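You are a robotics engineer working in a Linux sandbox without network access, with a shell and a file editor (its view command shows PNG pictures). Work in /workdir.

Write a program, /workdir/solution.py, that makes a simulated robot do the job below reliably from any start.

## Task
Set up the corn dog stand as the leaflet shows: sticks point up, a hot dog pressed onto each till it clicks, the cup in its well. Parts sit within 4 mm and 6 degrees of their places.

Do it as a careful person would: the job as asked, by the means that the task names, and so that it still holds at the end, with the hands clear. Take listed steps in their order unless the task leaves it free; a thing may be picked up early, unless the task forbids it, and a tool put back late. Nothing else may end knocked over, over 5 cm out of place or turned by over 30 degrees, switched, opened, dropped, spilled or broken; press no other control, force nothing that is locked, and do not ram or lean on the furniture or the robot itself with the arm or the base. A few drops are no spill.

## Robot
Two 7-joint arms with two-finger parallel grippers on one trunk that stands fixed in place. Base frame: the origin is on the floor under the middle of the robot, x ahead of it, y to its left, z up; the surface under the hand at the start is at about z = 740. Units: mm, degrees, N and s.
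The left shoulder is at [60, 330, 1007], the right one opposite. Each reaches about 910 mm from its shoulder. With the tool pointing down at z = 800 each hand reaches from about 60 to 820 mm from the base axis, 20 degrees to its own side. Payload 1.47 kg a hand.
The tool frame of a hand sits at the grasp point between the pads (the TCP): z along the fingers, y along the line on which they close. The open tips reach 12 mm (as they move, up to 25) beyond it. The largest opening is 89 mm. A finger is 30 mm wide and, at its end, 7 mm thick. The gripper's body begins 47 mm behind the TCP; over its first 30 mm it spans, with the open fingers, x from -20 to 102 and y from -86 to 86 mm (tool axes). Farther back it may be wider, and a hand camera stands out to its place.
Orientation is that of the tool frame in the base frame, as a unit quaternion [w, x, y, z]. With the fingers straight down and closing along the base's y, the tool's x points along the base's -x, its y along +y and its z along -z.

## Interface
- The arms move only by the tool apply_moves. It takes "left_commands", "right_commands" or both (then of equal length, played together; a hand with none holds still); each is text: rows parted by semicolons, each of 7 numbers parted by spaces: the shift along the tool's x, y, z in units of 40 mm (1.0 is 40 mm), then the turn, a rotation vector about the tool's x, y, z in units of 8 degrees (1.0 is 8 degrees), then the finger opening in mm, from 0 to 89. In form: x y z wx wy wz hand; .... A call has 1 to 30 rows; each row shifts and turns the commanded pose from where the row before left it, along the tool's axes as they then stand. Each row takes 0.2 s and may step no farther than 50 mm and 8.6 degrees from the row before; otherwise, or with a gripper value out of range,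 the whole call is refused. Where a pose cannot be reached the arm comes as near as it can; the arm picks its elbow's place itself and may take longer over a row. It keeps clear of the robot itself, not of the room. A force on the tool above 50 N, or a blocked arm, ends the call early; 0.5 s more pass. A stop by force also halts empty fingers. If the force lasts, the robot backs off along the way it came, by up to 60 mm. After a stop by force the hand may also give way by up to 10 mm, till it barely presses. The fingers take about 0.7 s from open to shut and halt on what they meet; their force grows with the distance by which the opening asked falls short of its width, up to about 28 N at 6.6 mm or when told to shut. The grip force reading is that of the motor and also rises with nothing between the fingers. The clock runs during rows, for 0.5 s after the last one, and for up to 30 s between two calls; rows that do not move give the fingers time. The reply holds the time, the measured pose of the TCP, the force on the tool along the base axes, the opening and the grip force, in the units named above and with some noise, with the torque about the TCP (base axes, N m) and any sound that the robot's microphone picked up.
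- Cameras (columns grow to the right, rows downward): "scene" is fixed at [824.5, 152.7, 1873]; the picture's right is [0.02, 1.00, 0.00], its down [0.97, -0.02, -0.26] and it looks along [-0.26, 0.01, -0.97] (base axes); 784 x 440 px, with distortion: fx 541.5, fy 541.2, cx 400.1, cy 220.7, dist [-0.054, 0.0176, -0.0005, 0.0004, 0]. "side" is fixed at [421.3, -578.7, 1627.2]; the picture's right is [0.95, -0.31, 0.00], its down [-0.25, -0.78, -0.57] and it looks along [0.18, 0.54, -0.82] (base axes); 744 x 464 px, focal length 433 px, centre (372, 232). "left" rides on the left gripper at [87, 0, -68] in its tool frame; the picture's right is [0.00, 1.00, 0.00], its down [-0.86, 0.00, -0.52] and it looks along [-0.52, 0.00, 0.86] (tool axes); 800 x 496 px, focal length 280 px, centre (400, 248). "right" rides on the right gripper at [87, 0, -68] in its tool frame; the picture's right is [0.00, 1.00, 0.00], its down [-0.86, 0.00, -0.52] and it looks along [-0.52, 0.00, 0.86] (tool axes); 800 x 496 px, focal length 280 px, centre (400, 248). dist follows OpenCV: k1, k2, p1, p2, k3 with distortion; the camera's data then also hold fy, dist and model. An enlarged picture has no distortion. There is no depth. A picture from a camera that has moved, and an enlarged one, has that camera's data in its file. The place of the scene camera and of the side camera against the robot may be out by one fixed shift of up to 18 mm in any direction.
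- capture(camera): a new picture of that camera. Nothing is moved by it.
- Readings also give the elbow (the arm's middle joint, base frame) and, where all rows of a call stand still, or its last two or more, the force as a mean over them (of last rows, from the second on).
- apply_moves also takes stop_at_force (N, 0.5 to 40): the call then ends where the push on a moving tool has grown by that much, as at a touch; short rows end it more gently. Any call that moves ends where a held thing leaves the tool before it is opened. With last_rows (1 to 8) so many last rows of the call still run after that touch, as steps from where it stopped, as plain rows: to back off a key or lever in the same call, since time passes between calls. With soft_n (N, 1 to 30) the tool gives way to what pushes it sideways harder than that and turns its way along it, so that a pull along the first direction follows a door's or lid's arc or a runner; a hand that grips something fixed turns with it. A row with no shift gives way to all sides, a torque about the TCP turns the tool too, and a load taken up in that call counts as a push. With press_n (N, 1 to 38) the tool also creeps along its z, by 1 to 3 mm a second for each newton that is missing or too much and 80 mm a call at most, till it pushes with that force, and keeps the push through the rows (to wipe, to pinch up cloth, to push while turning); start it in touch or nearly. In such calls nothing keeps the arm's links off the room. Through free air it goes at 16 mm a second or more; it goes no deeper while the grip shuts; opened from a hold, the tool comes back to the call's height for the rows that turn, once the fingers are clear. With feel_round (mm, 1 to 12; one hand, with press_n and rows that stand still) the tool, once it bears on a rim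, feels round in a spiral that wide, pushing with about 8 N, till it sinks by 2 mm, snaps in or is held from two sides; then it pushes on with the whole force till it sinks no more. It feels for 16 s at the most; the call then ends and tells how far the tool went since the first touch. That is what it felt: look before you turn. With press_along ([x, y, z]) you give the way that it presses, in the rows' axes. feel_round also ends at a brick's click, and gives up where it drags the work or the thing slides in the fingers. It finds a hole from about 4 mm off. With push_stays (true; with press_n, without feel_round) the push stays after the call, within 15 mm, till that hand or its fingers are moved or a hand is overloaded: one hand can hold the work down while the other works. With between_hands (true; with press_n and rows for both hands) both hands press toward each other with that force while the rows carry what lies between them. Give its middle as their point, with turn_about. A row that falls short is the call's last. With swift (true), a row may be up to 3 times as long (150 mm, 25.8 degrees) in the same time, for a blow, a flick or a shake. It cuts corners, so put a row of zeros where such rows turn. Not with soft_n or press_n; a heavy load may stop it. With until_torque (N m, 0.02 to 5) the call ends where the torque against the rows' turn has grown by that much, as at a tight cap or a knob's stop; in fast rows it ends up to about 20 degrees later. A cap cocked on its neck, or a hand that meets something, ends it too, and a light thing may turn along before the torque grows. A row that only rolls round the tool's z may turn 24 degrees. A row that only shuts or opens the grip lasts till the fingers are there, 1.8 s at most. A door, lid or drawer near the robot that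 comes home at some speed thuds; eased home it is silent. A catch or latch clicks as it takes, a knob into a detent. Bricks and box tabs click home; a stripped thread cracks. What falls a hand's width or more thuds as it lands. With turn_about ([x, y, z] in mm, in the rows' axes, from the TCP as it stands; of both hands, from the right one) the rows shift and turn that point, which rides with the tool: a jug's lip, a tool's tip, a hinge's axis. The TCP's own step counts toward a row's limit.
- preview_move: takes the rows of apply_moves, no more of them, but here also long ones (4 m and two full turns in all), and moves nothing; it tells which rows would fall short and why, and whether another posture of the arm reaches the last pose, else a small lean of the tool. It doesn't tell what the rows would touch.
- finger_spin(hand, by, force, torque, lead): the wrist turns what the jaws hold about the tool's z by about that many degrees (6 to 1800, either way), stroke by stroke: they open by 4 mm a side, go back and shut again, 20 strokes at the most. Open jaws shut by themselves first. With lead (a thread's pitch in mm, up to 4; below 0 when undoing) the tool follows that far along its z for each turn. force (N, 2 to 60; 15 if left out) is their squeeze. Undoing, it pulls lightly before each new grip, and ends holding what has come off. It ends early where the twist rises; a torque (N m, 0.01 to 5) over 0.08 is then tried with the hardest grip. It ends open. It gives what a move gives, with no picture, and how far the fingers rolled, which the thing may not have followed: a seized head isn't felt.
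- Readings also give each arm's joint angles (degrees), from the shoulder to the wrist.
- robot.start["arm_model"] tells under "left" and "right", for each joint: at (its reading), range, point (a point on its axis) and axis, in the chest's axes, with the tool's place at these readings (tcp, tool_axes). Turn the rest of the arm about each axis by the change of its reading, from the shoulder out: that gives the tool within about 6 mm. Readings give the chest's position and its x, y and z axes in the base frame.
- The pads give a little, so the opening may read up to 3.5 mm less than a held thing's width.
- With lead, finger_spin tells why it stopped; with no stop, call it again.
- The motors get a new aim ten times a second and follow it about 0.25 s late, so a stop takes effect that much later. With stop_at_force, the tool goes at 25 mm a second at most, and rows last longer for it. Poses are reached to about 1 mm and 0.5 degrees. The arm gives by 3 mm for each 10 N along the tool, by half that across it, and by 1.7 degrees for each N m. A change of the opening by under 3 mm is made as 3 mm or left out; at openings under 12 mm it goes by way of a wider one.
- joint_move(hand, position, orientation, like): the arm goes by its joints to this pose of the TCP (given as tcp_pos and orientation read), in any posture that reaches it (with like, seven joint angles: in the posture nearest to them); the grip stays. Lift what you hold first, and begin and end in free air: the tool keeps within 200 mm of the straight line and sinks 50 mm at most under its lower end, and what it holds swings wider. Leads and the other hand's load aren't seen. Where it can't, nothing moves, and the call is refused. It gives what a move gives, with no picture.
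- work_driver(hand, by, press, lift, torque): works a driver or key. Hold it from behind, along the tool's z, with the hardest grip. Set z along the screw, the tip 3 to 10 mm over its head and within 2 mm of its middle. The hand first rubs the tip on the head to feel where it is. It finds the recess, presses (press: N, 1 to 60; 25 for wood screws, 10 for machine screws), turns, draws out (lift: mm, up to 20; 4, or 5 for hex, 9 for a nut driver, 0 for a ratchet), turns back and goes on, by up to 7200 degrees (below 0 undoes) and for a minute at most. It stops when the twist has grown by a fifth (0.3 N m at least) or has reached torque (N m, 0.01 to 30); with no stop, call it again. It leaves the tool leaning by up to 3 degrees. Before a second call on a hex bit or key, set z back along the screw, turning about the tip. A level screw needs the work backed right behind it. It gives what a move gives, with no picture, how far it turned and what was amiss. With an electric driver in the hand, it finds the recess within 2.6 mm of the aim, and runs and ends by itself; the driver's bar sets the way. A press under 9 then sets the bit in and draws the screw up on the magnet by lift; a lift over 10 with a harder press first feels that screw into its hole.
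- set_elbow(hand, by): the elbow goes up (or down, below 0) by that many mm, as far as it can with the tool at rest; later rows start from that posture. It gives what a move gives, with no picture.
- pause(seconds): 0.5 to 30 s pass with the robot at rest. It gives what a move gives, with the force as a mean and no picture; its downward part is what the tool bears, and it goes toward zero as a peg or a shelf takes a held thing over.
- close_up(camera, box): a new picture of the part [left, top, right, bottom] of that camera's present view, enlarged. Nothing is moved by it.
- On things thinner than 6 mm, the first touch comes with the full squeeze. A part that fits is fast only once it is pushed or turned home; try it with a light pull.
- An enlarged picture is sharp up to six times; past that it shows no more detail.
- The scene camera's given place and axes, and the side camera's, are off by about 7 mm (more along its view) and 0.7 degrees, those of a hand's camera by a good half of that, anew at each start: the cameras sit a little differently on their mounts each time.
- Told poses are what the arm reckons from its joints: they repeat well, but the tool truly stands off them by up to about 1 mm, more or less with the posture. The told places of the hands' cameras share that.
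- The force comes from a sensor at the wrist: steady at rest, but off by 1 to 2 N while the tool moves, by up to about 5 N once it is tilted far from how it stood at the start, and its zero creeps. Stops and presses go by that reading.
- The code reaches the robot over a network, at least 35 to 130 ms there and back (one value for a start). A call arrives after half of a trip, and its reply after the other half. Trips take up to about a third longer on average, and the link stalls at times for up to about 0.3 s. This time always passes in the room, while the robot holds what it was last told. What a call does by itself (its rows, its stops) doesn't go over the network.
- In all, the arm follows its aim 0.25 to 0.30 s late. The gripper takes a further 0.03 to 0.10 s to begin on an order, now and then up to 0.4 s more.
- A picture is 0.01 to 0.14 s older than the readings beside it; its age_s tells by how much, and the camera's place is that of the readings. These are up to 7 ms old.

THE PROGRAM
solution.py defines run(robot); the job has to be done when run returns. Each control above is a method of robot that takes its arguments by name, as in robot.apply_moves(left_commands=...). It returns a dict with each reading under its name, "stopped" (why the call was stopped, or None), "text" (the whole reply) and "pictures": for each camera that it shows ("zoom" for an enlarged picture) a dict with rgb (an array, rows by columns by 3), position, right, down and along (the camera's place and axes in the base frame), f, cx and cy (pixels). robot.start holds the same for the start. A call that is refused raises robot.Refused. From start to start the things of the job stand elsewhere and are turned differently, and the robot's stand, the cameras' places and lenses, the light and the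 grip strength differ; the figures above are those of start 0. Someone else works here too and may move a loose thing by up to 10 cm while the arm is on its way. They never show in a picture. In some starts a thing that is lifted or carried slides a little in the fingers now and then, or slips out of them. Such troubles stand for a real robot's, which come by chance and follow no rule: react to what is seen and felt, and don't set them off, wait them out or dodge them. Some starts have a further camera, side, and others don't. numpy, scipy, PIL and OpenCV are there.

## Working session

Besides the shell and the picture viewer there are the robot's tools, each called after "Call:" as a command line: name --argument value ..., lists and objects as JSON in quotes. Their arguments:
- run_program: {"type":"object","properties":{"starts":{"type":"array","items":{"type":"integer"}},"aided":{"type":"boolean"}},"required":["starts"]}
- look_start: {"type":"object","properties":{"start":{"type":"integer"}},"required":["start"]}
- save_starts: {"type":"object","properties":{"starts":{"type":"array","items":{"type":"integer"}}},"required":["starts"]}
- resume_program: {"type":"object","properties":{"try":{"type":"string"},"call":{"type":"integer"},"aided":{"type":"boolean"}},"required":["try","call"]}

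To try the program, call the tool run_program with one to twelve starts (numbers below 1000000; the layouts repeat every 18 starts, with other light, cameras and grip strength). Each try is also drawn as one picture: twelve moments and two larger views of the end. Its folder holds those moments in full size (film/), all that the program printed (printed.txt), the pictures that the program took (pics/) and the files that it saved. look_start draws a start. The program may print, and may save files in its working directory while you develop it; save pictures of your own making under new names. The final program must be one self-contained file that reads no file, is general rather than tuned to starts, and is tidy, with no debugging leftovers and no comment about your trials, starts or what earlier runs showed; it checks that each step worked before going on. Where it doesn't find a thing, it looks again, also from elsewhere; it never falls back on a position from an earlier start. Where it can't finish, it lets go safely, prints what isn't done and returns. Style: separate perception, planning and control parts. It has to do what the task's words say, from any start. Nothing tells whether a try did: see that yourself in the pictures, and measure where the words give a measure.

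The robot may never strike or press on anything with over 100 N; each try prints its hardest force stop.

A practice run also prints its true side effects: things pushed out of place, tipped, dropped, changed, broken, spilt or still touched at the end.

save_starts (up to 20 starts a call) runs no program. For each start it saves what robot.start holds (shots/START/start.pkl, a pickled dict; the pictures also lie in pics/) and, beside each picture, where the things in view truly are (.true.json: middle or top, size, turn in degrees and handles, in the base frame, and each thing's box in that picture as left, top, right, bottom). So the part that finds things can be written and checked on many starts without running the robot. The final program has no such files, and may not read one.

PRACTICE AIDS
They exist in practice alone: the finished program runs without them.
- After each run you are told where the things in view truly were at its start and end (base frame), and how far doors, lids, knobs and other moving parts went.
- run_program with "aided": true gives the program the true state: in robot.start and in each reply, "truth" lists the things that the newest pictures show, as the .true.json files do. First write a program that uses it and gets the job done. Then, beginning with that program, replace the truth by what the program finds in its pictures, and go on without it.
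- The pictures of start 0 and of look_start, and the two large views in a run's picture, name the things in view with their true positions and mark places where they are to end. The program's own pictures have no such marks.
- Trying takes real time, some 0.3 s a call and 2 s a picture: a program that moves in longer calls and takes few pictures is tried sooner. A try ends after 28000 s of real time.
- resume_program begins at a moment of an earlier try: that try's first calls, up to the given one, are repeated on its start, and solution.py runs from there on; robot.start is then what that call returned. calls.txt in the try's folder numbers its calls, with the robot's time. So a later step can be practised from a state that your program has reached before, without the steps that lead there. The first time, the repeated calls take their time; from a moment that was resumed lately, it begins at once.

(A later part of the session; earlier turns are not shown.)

```bash
cd /workdir && wc -l src/*.py && cat src/a_head.py src/e_control.py
```

```text
   268 src/a_head.py
   266 src/b_see.py
   157 src/b_see2.py
   214 src/b_see3.py
   196 src/c_plan.py
   381 src/d_plan2.py
   119 src/e_control.py
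   351 src/f_job.py
   327 src/g_job2.py
  2279 total
"""Set up the corn dog stand: six sticks into the block, a hot dog onto each, the cup into its well.

Units are mm, N and radians unless a name says otherwise; places are in the robot's base frame.
The file has five parts: geometry, perception, planning, control and the job itself.
"""
import copy
import enum
import itertools
from dataclasses import dataclass, field

import cv2
import numpy as np
from scipy import ndimage
from scipy.optimize import least_squares
from scipy.spatial.transform import Rotation

# ======================================================================================
# Geometry: the parts' dimensions and small helpers
# ======================================================================================

UP = np.array([0.0, 0.0, 1.0])
HANDS = ("left", "right")
NOMINAL_TABLE_Z = 740.0
ARM_ERROR = 0.8       # how far a hand may truly stand off its reading, along each axis

BLOCK_SIZE = (360.0, 100.0, 36.0)
HOLES = range(6)
HOLE_OFFSETS = -155.0 + 46.0 * np.array(HOLES)  # along the block, from its middle toward the well
HOLE_RADIUS, HOLE_DEPTH, CHAMFER = 3.5, 30.0, 2.0
HOT_DOG_RISE = 56.5                           # of a hot dog's foot over the block, once it has clicked
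WELL_OFFSET, WELL_RADIUS, WELL_DEPTH = 137.0, 29.6, 24.0


@dataclass(frozen=True)
class Kind:
    """A kind of round part."""
    name: str
    radius: float
    length: float
    opening: float        # finger opening for taking it and for letting it go
    profile: tuple        # (distance from the foot, radius) along its outside

    def radius_at(self, distances):
        return np.interp(distances, *np.array(self.profile).T)


STICK = Kind("stick", 2.9, 150.0, 20.0, ((0, 2.6), (0.6, 2.9), (138, 2.9), (150, 0.8)))
HOT_DOG = Kind("hot dog", 10.8, 125.0, 30.0,
               ((0, 5.5), (0.4, 6.9), (1.6, 8.2), (3.5, 9.3), (5.9, 10.1), (8.7, 10.65), (11.8, 10.8),
                (114, 10.8), (116.8, 10.5), (119.5, 9.4), (121.8, 7.7), (123.5, 5.4), (124.6, 2.8), (125, 0)))
CUP = Kind("cup", 29.0, 130.0, 67.0, ((0, 29), (130, 29)))
CUP_MOUTH = 28.0                              # its inner radius
PLACES = {STICK: HOLES, HOT_DOG: HOLES, CUP: range(1)}      # the numbers of each kind's places in the stand


@dataclass(frozen=True)
class Tray:
    """A plate with two notched rails across which six parts lie."""
    length: float
    width: float
    plate: float          # thickness of the plate
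    rail_offset: float    # from the middle line to the middle of a rail
    rail_floor: float     # height of the rails
    rail_top: float       # height of the pegs on them
    part_height: float    # height of the axis of a part in its notches


STICK_REST = Tray(260.0, 110.0, 6.0, 42.0, 18.0, 22.0, 21.0)
RIBBED_BOARD = Tray(270.0, 140.0, 6.0, 38.0, 9.5, 21.0, 20.3)
TRAY_OF = {STICK: STICK_REST, HOT_DOG: RIBBED_BOARD}
RAIL_WIDTH = 10.0
NOTCH_OFFSETS = 43.0 * (np.arange(6) - 2.5)
LEAFLET_WIDTH, LEAFLET_DEPTH, LEAFLET_HEIGHT = 430.0, 160.0, 267.0
LEAFLET_SLANT = np.hypot(LEAFLET_DEPTH, LEAFLET_HEIGHT)


def finger_reach(opening):
    """How far the fingertips stand beyond the TCP at the most; the fingers swing on links."""
    return np.sqrt(50.0 ** 2 - ((opening - 21.0) / 2) ** 2) - 25.0


def unit(vector):
    vector = np.asarray(vector, float)
    return vector / np.linalg.norm(vector, axis=-1, keepdims=True)


def heading(angle):
    return np.array([np.cos(angle), np.sin(angle), 0.0])


def bearing(vector):
    return float(np.arctan2(vector[1], vector[0]))


def turn(rotation_vector):
    return Rotation.from_rotvec(rotation_vector).as_matrix()


def axes_from(z_axis, x_hint):
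    """The rotation matrix with this z axis and its x axis nearest to the hint."""
    z = unit(z_axis)
    x = unit(np.asarray(x_hint, float) - z * np.dot(x_hint, z))
    return np.column_stack([x, np.cross(z, x), z])


def angle_between(a, b):
    return float(np.arccos(np.clip(np.dot(unit(a), unit(b)), -1.0, 1.0)))


def turn_between(axes, other):
    return float(np.arccos(np.clip((np.trace(axes.T @ other) - 1) / 2, -1.0, 1.0)))


def level(vector):
    return np.asarray(vector, float) * [1.0, 1.0, 0.0]


@dataclass(frozen=True, eq=False)
class Pose:
    """A frame: its origin and its axes as columns."""
    p: np.ndarray
    R: np.ndarray

    def to_base(self, points):
        return np.asarray(points, float) @ self.R.T + self.p

    def to_local(self, points):
        return (np.asarray(points, float) - self.p) @ self.R

    def shifted(self, shift):
        return Pose(self.p + shift, self.R)

    def __matmul__(self, other):
        return Pose(self.to_base(other.p), self.R @ other.R)

    def inverse(self):
        return Pose(-self.p @ self.R, self.R.T)


def flat_pose(x, y, z, yaw):
    return Pose(np.array([x, y, z], float), turn(UP * yaw))


def lies_within(pose, size, point):
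    return bool((np.abs(pose.to_local(point)[:2]) < np.array(size) / 2).all())


def leaflet_face(leaflet):
    """The middle of the leaflet's face: z up its slope, x toward its back."""
    slope = np.array([LEAFLET_DEPTH, 0.0, LEAFLET_HEIGHT])
    return leaflet @ Pose(slope / 2, axes_from(slope, [1, 0, 0]))


@dataclass(frozen=True, eq=False)
class Part:
    """A round part: its foot (the end that goes down) and the axis from there to its head."""
    kind: Kind
    foot: np.ndarray
    axis: np.ndarray
    girth: float = 1.0    # how thick it looks, against its kind; a squeezed hot dog is slimmer

    def at(self, distance):
        return self.foot + np.multiply.outer(distance, self.axis)

    @property
    def middle(self):
        return self.at(self.kind.length / 2)

    @property
    def head(self):
        return self.at(self.kind.length)

    def moved(self, pose):
        return Part(self.kind, pose.to_base(self.foot), pose.R @ self.axis, self.girth)

    def reversed(self):
        return Part(self.kind, self.head, -self.axis, self.girth)

    def gripped(self, tool):
        """The part as the closing fingers leave it: midway between the pads and along them."""
        distance, across = (tool.p - self.foot) @ self.axis, tool.R[:, 1]
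        grip = self.at(distance) - across * ((self.at(distance) - tool.p) @ across)
        axis = unit(self.axis - across * (self.axis @ across))
        return Part(self.kind, grip - distance * axis, axis, 0.94 if self.kind is HOT_DOG else 1.0)

    def motion_to(self, other):
        """The least motion that lays this part onto the other."""
        axes = Rotation.align_vectors([other.axis], [self.axis])[0].as_matrix()
        return Pose(other.middle - axes @ self.middle, axes)

    def distance_to(self, other):
        return float(max(np.linalg.norm(self.foot - other.foot), np.linalg.norm(self.head - other.head)))

    def hides(self, eye, points, margin=0.7):
        """Which of the points lie behind the part, seen from the eye."""
        start, rays = eye - self.foot, points - eye
        height, climbs = start @ self.axis, rays @ self.axis + 1e-9
        start, rays = start - height * self.axis, rays - np.outer(climbs, self.axis)
        a, b = (rays ** 2).sum(1) + 1e-9, rays @ start
        root = np.sqrt(np.maximum(b ** 2 - a * (start @ start - (self.kind.radius + margin) ** 2), 0.0))
        ends = (np.array([[-margin], [self.kind.length + margin]]) - height) / climbs
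        return (np.maximum((-b - root) / a, ends.min(0)).clip(0.0)
                < np.minimum((-b + root) / a, ends.max(0)).clip(None, 1.0))


@dataclass
class Scene:
    """What is known of the table."""
    table_z: float = NOMINAL_TABLE_Z
    block: Pose = None                             # middle of the top face, x toward the well
    trays: dict = field(default_factory=dict)      # Tray -> Pose on the table, x along the rails
    leaflet: Pose = None                           # middle of its front foot, x toward its back
    loose: list = field(default_factory=list)      # the parts that lie or stand about
    stand: dict = field(default_factory=dict)      # (kind, number of a place) -> the part that stands there
    doubt: float = 0.0                             # how far off all of these places may be

    def goal(self, kind, number):
        """Where a part is to end."""
        offset = WELL_OFFSET if kind is CUP else HOLE_OFFSETS[number]
        height = {STICK: -HOLE_DEPTH, HOT_DOG: HOT_DOG_RISE, CUP: -WELL_DEPTH}[kind]
        return Part(kind, self.block.to_base([offset, 0.0, height]), UP)

    def vacant(self, kind):
        return [number for number in PLACES[kind] if (kind, number) not in self.stand]

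    def loose_of(self, kind):
        return [part for part in self.loose if part.kind is kind]

    def set_loose(self, kind, parts):
        self.loose = [part for part in self.loose if part.kind is not kind] + parts

    def parts(self):
        return [*self.loose, *self.stand.values()]

    def on_block(self, point):
        return lies_within(self.block, BLOCK_SIZE[:2], point)

    def tray_under(self, point):
        for tray, pose in self.trays.items():
            if lies_within(pose, (tray.length, tray.width), point):
                return tray
        return None

    def resting_height(self, kind, point):
        """How high the axis of a part is likely to be that lies at this place."""
        tray = self.tray_under(point)
        if tray and tray is TRAY_OF.get(kind):
            return self.table_z + tray.part_height
        return self.table_z + kind.radius + (tray.rail_top if tray else BLOCK_SIZE[2] * self.on_block(point))

    def in_notch(self, part):
        if part.kind not in TRAY_OF:
            return False
        ends = self.trays[TRAY_OF[part.kind]].to_local([part.foot, part.head])
        return abs(ends[:, 1].mean()) < 30.0 and np.abs(ends[:, :1] - NOTCH_OFFSETS).max(0).min() < 9.0

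    def move_block(self, pose):
        """Note that the block, with all that stands in it, is at this pose."""
        self.stand = {place: part.moved(pose @ self.block.inverse()) for place, part in self.stand.items()}
        self.block = pose

    def move_tray(self, tray, pose):
        """Note that the tray, with all that lies on it, is at this pose."""
        if tray in self.trays:
            motion = pose @ self.trays[tray].inverse()
            self.loose = [part.moved(motion) if self.tray_under(part.middle) is tray else part
                          for part in self.loose]
        self.trays[tray] = pose


# ======================================================================================
# Control: the arms and the cameras
# ======================================================================================

class Setback(Exception):
    """A step didn't work; the job looks at the table again and tries anew."""


Push = enum.Enum("Push", "CLICKED RESISTED MET_NOTHING")


class Arms:
    """Moves the hands and keeps their latest readings."""

    ROW_TURN = np.radians(5.0)
    GIVE = 1.2          # how far the aim has to go beyond a touch for each newton, at the most

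    def __init__(self, robot):
        self.robot, self.readings = robot, dict(robot.start)
        chest = Pose(np.array(robot.start["chest position"], float), np.array(robot.start["chest axes"], float).T)
        self.models = {hand: ArmModel(robot.start["arm_model"][hand], chest) for hand in HANDS}
        self.opening = {hand: 89.0 for hand in HANDS}
        self.aim = {hand: self.pose(hand) for hand in HANDS}     # under load a hand stands off its aim
        self.clicks = 0

    def note(self, reply):
        self.readings.update(reply)
        self.clicks += any(sound in str(reply.get("heard")) for sound in ("snap", "click"))
        return reply

    def pose(self, hand):
        w, x, y, z = self.readings[f"{hand}_orientation"]
        return Pose(np.array(self.readings[f"{hand}_tcp_pos"], float), Rotation.from_quat([x, y, z, w]).as_matrix())

    def posture(self, hand):
        return np.radians(self.readings[f"{hand}_joint angles"])

    def width(self, hand):
        return self.readings[f"{hand}_width"]

    def _rows(self, hand, steps, **options):
        rows = np.column_stack([steps[:, :3] / 40.0, np.degrees(steps[:, 3:]) / 8.0,
                                np.full(len(steps), self.opening[hand])])
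        commands = ";".join(" ".join(f"{value:.5f}" for value in row) for row in rows)
        return self.note(self.robot.apply_moves(**{f"{hand}_commands": commands}, **options))

    def fingers(self, hand, opening):
        if opening != self.opening[hand]:
            self.opening[hand] = opening
            self._rows(hand, np.zeros((2, 6)))

    def move(self, hand, goal, step=12.0, stop_at=None, loaded=False):
        """Go straight to the goal, or till the push has grown by stop_at; True if the hand got there."""
        start = self.aim[hand] if loaded else self.pose(hand)
        shift, twist = goal.p - start.p, Rotation.from_matrix(start.R.T @ goal.R).as_rotvec()
        count = int(np.clip(np.ceil(max(np.linalg.norm(shift) / step, np.linalg.norm(twist) / self.ROW_TURN)), 1, 30))
        steps = np.array([[*(shift @ start.R @ turn(twist * row / count)), *twist] for row in range(count)]) / count
        reply = self._rows(hand, steps, **({"stop_at_force": stop_at} if stop_at else {}))
        self.aim[hand] = self.pose(hand) if reply["stopped"] else goal
        return not reply["stopped"]

    def move_to_height(self, hand, z, **options):
        """Go straight up or down from where the hand is aimed."""
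        return self.move(hand, self.aim[hand].shifted((z - self.aim[hand].p[2]) * UP), loaded=True, **options)

    def push_till_click(self, hand, forces):
        """From a touch, push down with each of these forces in turn till a click is heard."""
        clicks = self.clicks
        for force in forces:
            went_on = self.move_to_height(hand, self.pose(hand).p[2] - self.GIVE * force, step=2.0, stop_at=force)
            if self.clicks > clicks:
                return Push.CLICKED
            if went_on and self.readings[f"{hand}_force"][2] < 5.0:
                return Push.MET_NOTHING
        return Push.RESISTED

    def swing(self, hand, posture, pose=None, splits=3):
        """Go by the joints to the posture; a move that is refused is made in two halves."""
        pose = pose or self.models[hand].pose(posture)
        x, y, z, w = Rotation.from_matrix(pose.R).as_quat().tolist()
        try:
            reply = self.note(self.robot.joint_move(hand=hand, position=pose.p.tolist(), orientation=[w, x, y, z],
                                                    like=np.degrees(posture).tolist()))
        except self.robot.Refused as refusal:
            if not splits:
                self.models[hand].refused.append(posture)
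                raise Setback(f"the {hand} arm can't go that way ({refusal})") from refusal
            self.swing(hand, (self.posture(hand) + posture) / 2, None, splits - 1)
            self.swing(hand, posture, pose, splits - 1)
            return
        self.aim[hand] = self.pose(hand)
        if reply["stopped"]:
            raise Setback(f"the {hand} arm was stopped on its way ({reply['stopped']})")


class Cameras:
    """Takes pictures, with the robot's own parts left out of them."""

    def __init__(self, robot, arms):
        self.robot, self.arms = robot, arms
        pictures = robot.start["pictures"]
        self.fixed = {name: told_pose(pictures[name]) for name in ("scene", "side") if name in pictures}
        self.mounts = {hand: arms.pose(hand).inverse() @ told_pose(pictures[hand]) for hand in HANDS}
        self.calibrated = set()

    def look(self, camera):
        picture = self.arms.note(self.robot.capture(camera=camera))["pictures"][camera]
        pose = self.fixed.get(camera) or self.arms.pose(camera) @ self.mounts[camera]
        solids = []
        for hand in HANDS:
            centres, radii = hand_balls(self.arms.width(hand))
            margin = 0.5 if camera == hand and hand in self.calibrated else 5.0
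            solids += list(ball_solids(self.arms.pose(hand).to_base(centres), radii + margin))
            if camera != hand:
                links, radii = self.arms.models[hand].link_balls(self.arms.posture(hand))
                solids += list(ball_solids(links[0], radii))
        return View(picture, pose).without(*solids)
```

```bash
cd /workdir && cat src/f_job.py
```

```text
# ======================================================================================
# The job
# ======================================================================================

PARKED = np.radians([-42.4, -14.7, -3.1, 115.0, -0.8, 79.5, 134.9])    # either arm, out at its own side
HAND_FOR = {STICK: "left", HOT_DOG: "right", CUP: "right"}
TRIES = 6
TAPS = [(0.0, 0.0), (1.6, 0.0), (-1.6, 0.0), (0.0, 1.4), (0.0, -1.4), (3.4, 0.0), (-3.4, 0.0)]   # ahead, aside
LEAN_LIMITS = (3.0, 3.2, 3.2, 100)     # how far a hot dog's middle may be off its hole, check by check


class Unfinished(Exception):
    """The job can't be brought to its end."""


def other_hand(hand):
    return HANDS[hand == "left"]


def oblique(direction, tilt):
    """The way down, tilted by so many degrees toward this level direction."""
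    return np.sin(np.radians(tilt)) * unit(level(direction)) - np.cos(np.radians(tilt)) * UP


def looking(ways, weight=6.0, upright=None):
    """A cost for a camera that looks none of these ways, or shows the upright direction across its picture."""
    def cost_of(camera):
        askew = 0.0 if upright is None else 1.5 * (camera.R[:, 0] @ upright) ** 2
        return weight * min(angle_between(camera.R[:, 2], way) for way in ways) ** 2 + askew

    return cost_of


def same_rod(rod, other):
    offset = rod.middle - other.middle
    return (np.linalg.norm(np.cross(offset, other.axis)) < 14.0 and np.linalg.norm(offset) < 60.0
            and abs(rod.axis @ other.axis) > 0.97)


def aligned(seen, known):
    """The seen pose of an oblong thing, turned end for end if that is nearer to its known pose."""
    return slid(seen, [0.0, 0.0, 0.0, np.pi]) if known and seen.R[:, 0] @ known.R[:, 0] < 0 else seen


def is_elsewhere(seen, known):
    """Does a rough look show a thing away from where it was known to be?"""
    return not known or np.linalg.norm(seen.p - known.p) > 16.0 or turn_between(aligned(seen, known).R, known.R) > 0.1


class Workplace:
    """The robot at its table: gets about, and finds out where things are."""

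    def __init__(self, robot):
        self.arms = Arms(robot)
        self.cameras = Cameras(robot, self.arms)
        self.scene = Scene(doubt=150.0)
        self.planner = Planner(self.scene, self.arms.models, self.arms.posture)
        self.loads = {}            # hand -> the part in it, in its tool frame
        self.examined = {"stand"}  # what is known from close by: "block", "stand", the kinds of loose parts
        self.pressed = set()       # the places of the hot dogs that are pressed home

    # ---- getting about ------------------------------------------------------------

    def travel(self, hand, posture, pose=None):
        def path_to(goal):
            return self.planner.path(hand, goal, self.arms.width(hand), self.loads.get(hand))

        path = path_to(posture)
        if path is None:
            for step in path_to(PARKED) or []:
                self.arms.swing(hand, step)
            path = path_to(posture)
        if path is None:
            raise Setback(f"the {hand} arm finds no clear way")
        for step in path[:-1]:
            self.arms.swing(hand, step)
        self.arms.swing(hand, path[-1], pose)

    def park(self, *hands):
        for hand in hands:
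            parked = self.arms.models[hand].pose(PARKED)
            if hand not in self.loads and np.linalg.norm(self.arms.pose(hand).p - parked.p) > 15.0:
                self.travel(hand, PARKED)

    def look_at(self, hand, target, distance, cost_of):
        """A view of the target by the camera of this empty hand."""
        self.park(other_hand(hand))
        stroke = self.planner.viewpoint(hand, self.cameras.mounts[hand], target, distance, cost_of)
        if stroke is None:
            raise Setback(f"the {hand} hand has nowhere to look from")
        self.travel(hand, stroke.posture, stroke.poses[0])
        self.arms.fingers(hand, 89.0)
        return self.cameras.look(hand)

    def nearest_hand(self, place, usual):
        far_over = place[1] * (1.0 if usual == "left" else -1.0) < -120.0
        return other_hand(usual) if far_over and other_hand(usual) in self.cameras.calibrated else usual

    def among_parts(self, view, but=None):
        """The view, with the known parts hiding what lies behind them."""
        return view.among([part for part in self.scene.parts() if part is not but]
                          + [load.moved(self.arms.pose(hand)) for hand, load in self.loads.items()])

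    # ---- the whole table ----------------------------------------------------------

    def overviews(self):
        """Views of the table: by the fixed cameras, then by each hand from several places."""
        for camera in self.cameras.fixed:
            self.park(*HANDS)
            yield self.cameras.look(camera)
        for hand, side in zip(HANDS, (1.0, -1.0)):
            for x, y in ((600.0, 100.0), (520.0, 380.0), (780.0, 300.0)):
                yield self.look_at(hand, np.array([x, side * y, self.scene.table_z]), 420.0, looking([-UP], 3.0))

    def survey(self):
        """Find the leaflet, the block, the trays and the cup, and note what has been moved."""
        scene, missing = self.scene, {"leaflet", "block", STICK_REST, RIBBED_BOARD}
        for view in self.overviews():
            if "leaflet" in missing and (leaflet := find_leaflet(view, scene.table_z)):
                scene.leaflet = leaflet
                missing.remove("leaflet")
            if scene.leaflet:
                view = view.without(leaflet_solid(scene.leaflet, 5.0))
            if "block" in missing and (block := find_block(view, scene.table_z)):
                missing.remove("block")
                if is_elsewhere(block, scene.block):
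                    scene.move_block(aligned(block, scene.block))
                    self.examined.discard("block")
            for kind, tray in TRAY_OF.items():
                if tray in missing and (pose := find_tray(view, tray, scene.table_z)):
                    missing.remove(tray)
                    if is_elsewhere(pose, scene.trays.get(tray)):
                        scene.move_tray(tray, aligned(pose, scene.trays.get(tray)))
                        self.examined.discard(kind)
            if not missing:
                return self.spot_cup(view)
        raise Unfinished("not all of the leaflet, the block and the two trays can be found")

    def likely_cups(self, view):
        scene = self.scene
        return [cup for score, cup in find_cups(view, scene.table_z, 5)
                if score > 0.4 and not scene.on_block(cup.foot) and not scene.tray_under(cup.foot)]

    def spot_cup(self, view):
        cups, known = self.likely_cups(view), self.scene.loose_of(CUP)
        if cups and self.scene.vacant(CUP) and not any(a.distance_to(b) < 16.0 for a in cups for b in known):
            self.scene.set_loose(CUP, cups[:1])
            self.examined.discard(CUP)

    def get_bearings(self):
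        """Survey the table, calibrate the cameras on the block, and measure the parts from close by."""
        self.survey()
        self.scene.doubt = min(self.scene.doubt, 35.0)
        for hand, kinds in (("right", (HOT_DOG, CUP)), ("left", (STICK,))):
            if hand not in self.cameras.calibrated:
                self.calibrate(hand)
            self.examine(*kinds)
        self.park(*HANDS)
        for name in self.cameras.fixed:
            view = self.cameras.look(name)
            if block := find_block(view, self.scene.table_z):
                self.cameras.fixed[name] = calibrate_fixed_camera(view, block, self.scene)
        self.survey()
        self.scene.doubt = 0.0

    def calibrate(self, hand):
        """Find how the camera truly sits on the hand, and the block with it."""
        scene, told, views = self.scene, self.cameras.mounts[hand], []

        def sameness(camera):
            alike = sum(np.exp(-(turn_between(camera.R, view.pose.R) / 1.1) ** 2) for view in views)
            return 4.0 * alike + 4.0 * (1.0 + camera.R[2, 2])

        for _ in range(4):
            views.append(self.look_at(hand, scene.block.p, 260.0, sameness))
        rough_mount, support = calibrate_on_fingers(views, told, self.arms.width(hand))
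        if support < 0.6:
            raise Setback(f"the {hand} camera doesn't show its fingers")
        views = [view.posed(view.pose @ told.inverse() @ rough_mount) for view in views]
        rough = find_block(views[0], scene.table_z) or scene.block
        mount, block, support = max((calibrate_on_block(views, rough_mount, slid(rough, [0.0, 0.0, 0.0, yaw]), 10.0)
                                     for yaw in (0.0, np.pi)), key=lambda result: result[2])
        if abs(block.p[2] - rough.p[2]) < 5.0:      # the table's height as known is better than as measured
            mount, block, support = calibrate_on_block(views, rough_mount, aligned(rough, block), 0.02)
        if support < 0.75:
            raise Setback("the block isn't seen alike from all sides")
        scene.table_z = block.p[2] - BLOCK_SIZE[2]
        scene.move_block(block)
        self.examined.add("block")
        self.cameras.mounts[hand] = mount
        self.cameras.calibrated.add(hand)

    # ---- things from close by -----------------------------------------------------

    def examine(self, *things):
        """Measure the block, the stand or the loose parts of a kind from close by, unless that is done already."""
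        ways = {"block": self.examine_block, "stand": self.examine_stand, CUP: self.examine_cup,
                STICK: lambda: self.examine_rods(STICK), HOT_DOG: lambda: self.examine_rods(HOT_DOG)}
        for thing in things:
            if thing not in self.examined:
                ways[thing]()
                self.examined.add(thing)

    def examine_block(self):
        scene = self.scene
        view = self.look_at(self.nearest_hand(scene.block.p, "right"), scene.block.p, 330.0,
                            looking([-UP], 3.0, scene.block.R[:, 1]))
        scene.move_block(aligned(find_block(view, scene.table_z) or scene.block, scene.block))
        self.locate_block(view)

    def block_in(self, view):
        """Where this view shows the block, close to where it is thought to be; None if it isn't there."""
        scene = self.scene
        guess = scene.block.shifted((scene.table_z + BLOCK_SIZE[2] - scene.block.p[2]) * UP)
        block, support = measure_block(self.among_parts(view), guess, scene.vacant(STICK))
        return block if support > 0.55 else None

    def locate_block(self, view):
        """Put the block where the arm that took this view reckons it, so that its small errors cancel."""
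        block = self.block_in(view)
        if block is None:
            self.examined.discard("block")
            raise Setback("the block isn't where it was")
        self.scene.move_block(block)

    def tied_to_block(self, view):
        """The view, posed so that it shows the block just where it is thought to be."""
        block = self.block_in(view)
        return view.posed(self.scene.block @ block.inverse() @ view.pose) if block else view

    def examine_stand(self):
        """Look at the stand from two sides: note how its parts lean, and which of them aren't there."""
        self.examine("block")
        scene = self.scene
        along, across = scene.block.R[:, 0], scene.block.R[:, 1]
        views = [self.look_at(self.nearest_hand(scene.block.p, "right"), scene.block.p + 90.0 * UP, 300.0,
                              looking([oblique(way * (across + skew * along), 55) for way in (1, -1)]))
                 for skew in (0.7, -0.7)]
        self.locate_block(views[-1])
        views = [self.tied_to_block(view) for view in views]
        for kind, number in list(scene.stand):
            if kind is STICK and (HOT_DOG, number) in scene.stand:
                continue
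            if found := self.measure_placed(kind, number, views):
                scene.stand[kind, number] = found
            elif (kind, number) in self.pressed:
                print("A hot dog that has clicked can't be made out on its stick.")
            else:
                del scene.stand[kind, number]
                self.examined.discard(kind)

    def measure_placed(self, kind, number, views):
        """The part that these views show in this place of the stand, or None."""
        scene, goal = self.scene, self.scene.goal(kind, number)
        views = [self.among_parts(view, but=scene.stand.get((kind, number))) for view in views]
        if kind is CUP:
            return measure_cup(views, goal, 5.0, floor=scene.block.p[2] + 1.0)
        return measure_standing(views, goal, scene.block)

    def examine_cup(self):
        def guesses():
            yield from self.scene.loose_of(CUP)
            for view in self.overviews():
                yield from self.likely_cups(view.without(leaflet_solid(self.scene.leaflet, -15.0)))

        for guess in guesses():
            view = self.look_at(self.nearest_hand(guess.foot, "right"), guess.head, 200.0, looking([-UP], 3.0))
            for near in [cup for cup in self.likely_cups(view) if cup.distance_to(guess) < 130.0] + [guess]:
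                if cup := measure_cup([view], near, 10.0):
                    return self.scene.set_loose(CUP, [cup])
        raise Unfinished("the cup can't be found standing on the table")

    def examine_rods(self, kind):
        scene = self.scene
        found, strays = self.rods_on_tray(kind)
        further = (guess for view in self.overviews() for guess in self.likely_rods(view, kind, 0.25))
        guesses = itertools.chain(strays, further)
        while len(found) < len(scene.vacant(kind)) and (guess := next(guesses, None)):
            if not any(same_rod(guess, known) for known in found):
                rod = self.stray_rod(guess)
                if rod and not any(same_rod(rod, known) for known in found):
                    found.append(rod)
        scene.set_loose(kind, found)

    def likely_rods(self, view, kind, least):
        """What looks like a lying rod in this view, each put at the height at which it would rest."""
        scene, rods = self.scene, []
        standing = [part_solid(part, 4.0) for part in scene.stand.values()]
        view = view.without(leaflet_solid(scene.leaflet, 10.0), *standing)
        for score, rod in find_rods(view, kind, scene.table_z, scene.table_z + 18.0):
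            on_white = kind is STICK and scene.tray_under(rod.middle) is RIBBED_BOARD
            if score > least and not on_white:
                ray = rod.middle - view.pose.p
                rise = scene.resting_height(kind, rod.middle) - rod.middle[2]
                rods.append(Part(kind, rod.foot + ray * rise / ray[2], rod.axis))
        return rods

    def rods_on_tray(self, kind):
        """Measure the tray: the rods that lie in its notches, and what looks like others near by."""
        scene, tray = self.scene, TRAY_OF[kind]
        known = scene.trays[tray]
        hand = self.nearest_hand(known.p, HAND_FOR[kind])
        top = self.look_at(hand, known.p, 240.0, looking([-UP], upright=known.R[:, 1]))
        rough = find_tray(top.without(leaflet_solid(scene.leaflet, 10.0)), tray, scene.table_z)
        if rough is None:
            raise Setback(f"the tray with the {kind.name}s isn't where it was")
        scene.move_tray(tray, aligned(rough, known))
        guesses = sorted(self.likely_rods(top, kind, 0.3), key=lambda rod: np.linalg.norm(rod.middle - rough.p))
        bare = top.without(*(part_solid(guess, 5.0) for guess in guesses))
        scene.move_tray(tray, measure_tray(bare, tray, scene.trays[tray]))
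        views, rods, strays = [top], [], []
        for guess in guesses:
            rod = scene.in_notch(guess) and (measure_lying(top, guess, 20.0)
                                             or measure_lying(top, guess.reversed(), 20.0))
            if not rod:
                strays.append(guess)
            elif not any(same_rod(rod, other) for other in rods):
                rods.append(self.with_foot_first(hand, rod, views))
        return rods, strays

    def stray_rod(self, guess):
        """The rod that lies near this guess, out of the notches; None if there is none."""
        scene, kind = self.scene, guess.kind
        hand = self.nearest_hand(guess.middle, HAND_FOR[kind])
        top = self.look_at(hand, guess.middle, 240.0, looking([-UP], upright=np.cross(UP, guess.axis)))
        near = [rod for rod in self.likely_rods(top, kind, 0.2) if np.linalg.norm(rod.middle - guess.middle) < 45.0]
        if not near:
            return None
        guess = min(near, key=lambda rod: np.linalg.norm(rod.middle - guess.middle) - 50 * abs(rod.axis @ guess.axis))
        sides = [oblique(turn(UP * yaw) @ guess.axis, 45) for yaw in np.radians([45, 135, 225, 315])]
        views = [top, self.look_at(hand, guess.middle, 220.0, looking(sides, 12.0))]
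        rod = measure_stray(views, guess)
        if rod is None:
            return None
        height = scene.resting_height(kind, rod.middle)
        if max(abs(rod.foot[2] - height), abs(rod.head[2] - height)) < 4.0:
            rod = Part(kind, level(rod.foot) + height * UP, unit(level(rod.axis)))
        return self.with_foot_first(hand, rod, views)

    def with_foot_first(self, hand, rod, views):
        """The rod with its blunt or bored end as the foot; adds views to the list till that end is plain."""
        evidence = sum(foot_evidence(view, rod) for view in views)
        for way in (1, -1):
            if abs(evidence) < 1.0:
                tilt, distance = (15, 170.0) if rod.kind is STICK else (58, 240.0)
                views.append(self.look_at(hand, rod.middle, distance, looking([oblique(way * rod.axis, tilt)], 20.0)))
                evidence += foot_evidence(views[-1], rod)
        rod = rod if evidence > 0 else rod.reversed()
        return measure_lying(views[0], rod, 12.0) or rod
```

```bash
cd /workdir && cat src/g_job2.py
```

```text
class Job(Workplace):
    """Sets the parts in, one by one, and checks each step."""

    def do(self):
        self.persist(self.get_bearings)
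        for limit in LEAN_LIMITS:
            self.fill(STICK, HOT_DOG, CUP)
            self.persist(self.examine_stand)
            leaning = [number for (kind, number), part in self.scene.stand.items() if kind is HOT_DOG
                       and np.linalg.norm(level(part.middle - self.scene.goal(kind, number).middle)) > limit]
            if not leaning and not any(map(self.scene.vacant, PLACES)):
                return
            for number in leaning:
                self.persist(self.straighten, number)
        raise Unfinished("the stand doesn't pass its last check")

    def fill(self, *kinds):
        """Set in all parts of these kinds, in this order."""
        for _ in range(30):
            if not self.persist(self.fill_next, kinds):
                return
        raise Unfinished("the parts don't stay in their places")

    def fill_next(self, kinds):
        """Do the step that is due, the far places first; False if there is none."""
        self.examine("stand")
        for kind, number in self.scene.stand:
            if kind is HOT_DOG and (kind, number) not in self.pressed:
                self.press_home(number)
                return True
        for kind in kinds:
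            if vacant := self.scene.vacant(kind):
                shoulder = self.arms.models[HAND_FOR[kind]].points[0]
                self.set_in(kind, max(vacant, key=lambda n: np.linalg.norm(self.scene.goal(kind, n).foot - shoulder)))
                return True
        return False

    def persist(self, step, *arguments):
        """Do the step; after a setback, empty the hands, look at the table again and do it anew."""
        for attempt in range(TRIES):
            try:
                if attempt:
                    self.empty_hands()
                    self.survey()
                return step(*arguments)
            except Setback as setback:
                print(f"Setback: {setback}.")
        raise Unfinished("a step failed again and again")

    def set_in(self, kind, number):
        """Bring a part of this kind to its place."""
        hand = self.fetch(kind, number)
        for attempt, ahead in enumerate((0.0, 2.0, -2.0)):
            stroke, view = self.bring_near(hand, number)
            found, steady = check_in_hand(view, self.held(hand), self.arms.pose(hand))
            if steady and not attempt:
                self.hold(hand, found)
            elif self.measure_load(hand, view) > 3.0:
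                stroke, view = self.bring_near(hand, number)
            if kind is HOT_DOG:
                is_in = self.press_on(hand, number, stroke, view, ahead)
            else:
                is_in = self.lower_in(hand, number, stroke)
            if is_in:
                return
        self.examined.discard("stand")
        raise Setback(f"the {kind.name} doesn't go in")

    # ---- what the hands hold --------------------------------------------------------

    def has_load(self, hand):
        width = 2 * self.loads[hand].kind.radius
        return abs(self.arms.width(hand) - width) < 1.2 + 0.12 * width

    def held(self, hand):
        """The part in this hand, in the base frame."""
        if not self.has_load(hand):
            raise Setback(f"the {self.loads[hand].kind.name} isn't in the fingers")
        return self.loads[hand].moved(self.arms.pose(hand))

    def hold(self, hand, part):
        self.loads[hand] = part.moved(self.arms.pose(hand).inverse())

    def let_go(self, hand, way_out):
        self.arms.fingers(hand, self.loads.pop(hand).kind.opening)
        self.arms.move(hand, self.arms.pose(hand).shifted(way_out))

    def empty_hands(self):
        """Put down what the hands hold; a part that was lost over its place counts as there till that is seen."""
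        for hand, load in list(self.loads.items()):
            if self.has_load(hand):
                self.put_aside(hand)
                continue
            tool = self.arms.pose(hand)
            self.let_go(hand, -Planner.BACK_OFF * tool.R[:, 2])
            self.examined.discard(load.kind)
            for number in self.scene.vacant(load.kind):
                goal = self.scene.goal(load.kind, number)
                if np.linalg.norm(level(tool.to_base(load.foot) - goal.foot)) < 20.0:
                    self.scene.stand[load.kind, number] = goal
                    self.examined.discard("stand")

    def put_aside(self, hand):
        """Put the held part down where it can be taken anew."""
        kind = self.loads[hand].kind
        stroke = self.planner.set_down(hand, self.loads[hand], None)
        if stroke is None:
            raise Unfinished(f"there is no place to put the {kind.name} down")
        near, above, down, away = stroke.poses
        self.travel(hand, stroke.posture, near)
        self.arms.move(hand, above)
        if self.arms.move(hand, down.shifted(8.0 * UP), stop_at=4.0):
            self.arms.move(hand, down.shifted(-8.0 * (kind is CUP) * UP), 2.0, stop_at=3.0)
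        part = self.held(hand)
        self.let_go(hand, away.p - down.p)
        self.scene.loose.append(Part(CUP, level(part.foot) + self.scene.table_z * UP, UP) if kind is CUP else part)
        self.examined.discard(kind)

    # ---- taking ---------------------------------------------------------------------

    def fetch(self, kind, number):
        """Take a part of this kind, by way of another place if need be; gives the hand that holds it."""
        for _ in range(3):
            self.examine("block", kind)
            hand, part, stroke, direct = self.choose(kind, self.scene.goal(kind, number))
            self.take(hand, part, stroke)
            if direct:
                return hand
            self.put_aside(hand)
        raise Setback(f"the {kind.name} can't be taken so that it can be set in")

    def choose(self, kind, goal):
        """A hand, a part, the stroke that takes it, and whether that hand can also set it in."""
        scene, hands = self.scene, (HAND_FOR[kind], other_hand(HAND_FOR[kind]))
        parts = sorted(scene.loose_of(kind), key=lambda part: (scene.in_notch(part), part.middle[0]))
        if not parts:
            self.examined.discard(kind)
            raise Setback(f"no loose {kind.name} is to be seen")
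        for target, part in itertools.product((goal, None), parts):
            plans = []
            for hand in hands:
                if not plans or min(plans)[0] > 3.0:
                    self.park(other_hand(hand))
                    if plan := self.planner.transfer(hand, part, target):
                        plans.append((plan[0] + 1.5 * hands.index(hand), hand, plan[1]))
            if plans:
                _, hand, stroke = min(plans)
                return hand, part, stroke, target is goal
        raise Unfinished(f"neither hand can take a {kind.name}")

    def take(self, hand, part, stroke):
        arms, kind = self.arms, part.kind
        self.park(other_hand(hand))
        arms.fingers(hand, 89.0 if kind is CUP else kind.opening)
        self.travel(hand, stroke.posture, stroke.poses[0])
        view = self.cameras.look(hand)
        self.examined.discard(kind)      # till the part is safely in the fingers
        found = measure_cup([view], part, 5.0) if kind is CUP else measure_lying(view, part, 5.0)
        if not found or found.distance_to(part) > 6.0:
            raise Setback(f"the {kind.name} isn't where it was")
        hover, grasp, lifted = (part.motion_to(found) @ pose for pose in stroke.poses)
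        arms.move(hand, hover)
        if not arms.move(hand, grasp, stop_at=4.0) and np.linalg.norm(arms.pose(hand).p - grasp.p) > 3.0:
            arms.move(hand, hover)
            raise Setback(f"the fingers met something on their way to the {kind.name}")
        arms.fingers(hand, 0.0)
        self.hold(hand, found.gripped(arms.pose(hand)))
        if not self.has_load(hand):
            self.let_go(hand, hover.p - grasp.p)
            raise Setback(f"the fingers missed the {kind.name}")
        self.examined.add(kind)
        self.scene.loose.remove(part)
        self.hold(hand, check_in_hand(self.cameras.look(hand), self.held(hand), arms.pose(hand))[0])
        arms.move(hand, lifted)
        self.held(hand)

    # ---- carrying -------------------------------------------------------------------

    def bring_near(self, hand, number):
        """Carry the held part near to its place: the stroke that sets it in, and the view from there."""
        load = self.loads[hand]
        stroke = self.planner.set_down(hand, load, self.scene.goal(load.kind, number))
        if stroke is None:
            raise Setback(f"the {load.kind.name} can't be set in as it is held")
        self.travel(hand, stroke.posture, stroke.poses[0])
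        view = self.cameras.look(hand)
        self.locate_block(view)
        return stroke, view

    def measure_load(self, hand, own_view):
        """Let the other hand look from the side at how the part sits in this one; gives how far it has moved."""
        tool, part, helper = self.arms.pose(hand), self.held(hand), other_hand(hand)
        side_view = self.look_at(helper, part.at(50.0), 230.0,
                                 looking([oblique(way * tool.R[:, 1], 70) for way in (1, -1)]))
        self.park(helper)
        side_view = self.tied_to_block(side_view).among(self.scene.parts())
        found = measure_in_hand(own_view, side_view, part, tool)
        if found is None:
            raise Setback(f"the {part.kind.name} can't be made out in the fingers")
        self.hold(hand, found)
        return found.distance_to(part)

    # ---- setting in -----------------------------------------------------------------

    def lower_in(self, hand, number, stroke):
        """Lower the stick into its hole, or the cup into its well, feeling for the opening; True if it is in."""
        arms, kind = self.arms, self.loads[hand].kind
        goal, depth, direction = self.scene.goal(kind, number), ENGAGEMENT[kind], facing(stroke.poses[2])
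        seated = pose_for(self.loads[hand], goal, direction)
        for ahead, aside in TAPS:
            trial = seated.shifted(ahead * direction + aside * np.cross(UP, direction))
            touched = (arms.move(hand, trial.shifted((depth + 5.0) * UP), 5.0, stop_at=4.0)
                       and not arms.move(hand, trial.shifted(-12.0 * UP), 2.5, stop_at=5.0))
            if touched and self.held(hand).foot[2] < goal.foot[2] + depth - 15.0:
                self.let_go(hand, stroke.poses[3].p - stroke.poses[2].p)
                self.confirm(hand, kind, number)
                return True
            arms.move_to_height(hand, seated.p[2] + depth + (12.0 if touched else 20.0))
            if not touched:
                break
        return False

    def confirm(self, hand, kind, number):
        """See that the part that was let go stands in its place; if that isn't plain, the stand is looked over."""
        found = self.measure_placed(kind, number, [self.cameras.look(hand)])
        self.scene.stand[kind, number] = found or self.scene.goal(kind, number)
        if not found:
            self.examined.discard("stand")

    def press_on(self, hand, number, stroke, near_view, ahead):
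        """Slip the hot dog over its stick's point and press it down; True if it is on the stick."""
        arms, scene, load = self.arms, self.scene, self.loads[hand]
        goal, stick, direction = scene.goal(HOT_DOG, number), scene.stand[STICK, number], facing(stroke.poses[2])
        seated = pose_for(load, goal, direction)
        above = seated.shifted((ENGAGEMENT[HOT_DOG] + 20.0) * UP)
        views = [self.among_parts(near_view, but=stick)]
        arms.move(hand, above)
        views.append(self.among_parts(self.cameras.look(hand), but=stick))
        stick = measure_standing(views, scene.goal(STICK, number), scene.block) or stick
        on_point = pose_for(load, Part(HOT_DOG, stick.head + ahead * direction, UP), direction)
        clicks = arms.clicks
        is_down = (arms.move(hand, on_point.shifted(8.0 * UP), 5.0, stop_at=3.0)
                   and arms.move(hand, on_point.shifted(-16.0 * UP), 4.0, stop_at=3.0)
                   and not arms.move(hand, seated.shifted(-10.0 * UP), 4.0, stop_at=4.0)
                   and self.held(hand).foot[2] < goal.foot[2] + 12.0)
        push = (Push.CLICKED if arms.clicks > clicks
                else arms.push_till_click(hand, (20.0, 28.0)) if is_down else Push.MET_NOTHING)
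        if push is Push.MET_NOTHING:
            arms.move_to_height(hand, above.p[2])
            return False
        if push is Push.CLICKED:
            self.pressed.add((HOT_DOG, number))
        scene.stand[HOT_DOG, number] = goal
        arms.move(hand, seated.shifted((arms.pose(hand).p[2] + 1.5 - seated.p[2]) * UP), loaded=True)
        self.let_go(hand, stroke.poses[3].p - stroke.poses[2].p)
        return True

    def approach_hot_dog(self, number, plan, opening):
        """Bring either hand to the start of the stroke that plan gives: the hand and the stroke's poses, or None."""
        known = self.scene.stand[HOT_DOG, number]
        for hand in ("right", "left"):
            self.park(other_hand(hand))
            if stroke := plan(hand, known):
                self.arms.fingers(hand, opening)
                self.travel(hand, stroke.posture, stroke.poses[0])
                self.locate_block(self.cameras.look(hand))
                motion = known.motion_to(self.scene.stand[HOT_DOG, number])
                return hand, [motion @ pose for pose in stroke.poses]
        return None

    def press_home(self, number):
        """Press on the top of a hot dog that is on its stick but hasn't clicked."""
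        self.examine("block")
        approach = self.approach_hot_dog(number, self.planner.top_press, 0.0)
        if approach is None:
            raise Unfinished("a hot dog that hasn't clicked is out of reach")
        arms, (hand, (_, above, touch)) = self.arms, approach
        arms.move(hand, above)
        touched = not arms.move(hand, touch.shifted(-12.0 * UP), 2.5, stop_at=4.0)
        push = arms.push_till_click(hand, (20.0, 28.0, 34.0)) if touched else Push.MET_NOTHING
        arms.move_to_height(hand, above.p[2])
        if push is Push.MET_NOTHING:
            self.examined.discard("stand")
            raise Setback("the fingers didn't come down on the hot dog")
        if push is Push.RESISTED:
            print("A hot dog is pressed down as hard as is safe, but no click was heard.")
        self.pressed.add((HOT_DOG, number))

    def straighten(self, number):
        """Ease a hot dog that leans with its stick back upright with one finger."""
        self.examine("block")
        approach = self.approach_hot_dog(number, self.planner.nudge, NUDGE_OPENING)
        if approach is None:
            return
        arms, (hand, (away, beside, pushed)) = self.arms, approach
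        arms.move(hand, away)
        if arms.move(hand, beside, 6.0, stop_at=3.0):
            arms.move(hand, pushed, 0.6)
            arms.move(hand, pushed.shifted(3.0 * unit(beside.p - pushed.p)), 1.0)
            self.scene.stand[HOT_DOG, number] = self.scene.goal(HOT_DOG, number)
        arms.move(hand, arms.pose(hand).shifted(away.p - beside.p))

    # ---- the end --------------------------------------------------------------------

    def withdraw(self):
        self.empty_hands()
        self.park(*HANDS)

    def undone(self):
        counts = [f"{len(self.scene.vacant(kind))} {kind.name}(s)" for kind in PLACES]
        unpressed = sum(place[0] is HOT_DOG and place not in self.pressed for place in self.scene.stand)
        return f"Not set in: {', '.join(counts)}; not pressed home: {unpressed} hot dog(s)"


def run(robot):
    job = Job(robot)
    try:
        job.do()
        print("The stand is set up.")
    except (Unfinished, robot.Refused) as reason:
        print(f"Not finished: {reason}. {job.undone()}.")
    try:
        job.withdraw()
    except (Setback, Unfinished, robot.Refused) as reason:
        print(f"The hands couldn't be drawn clear: {reason}.")
```

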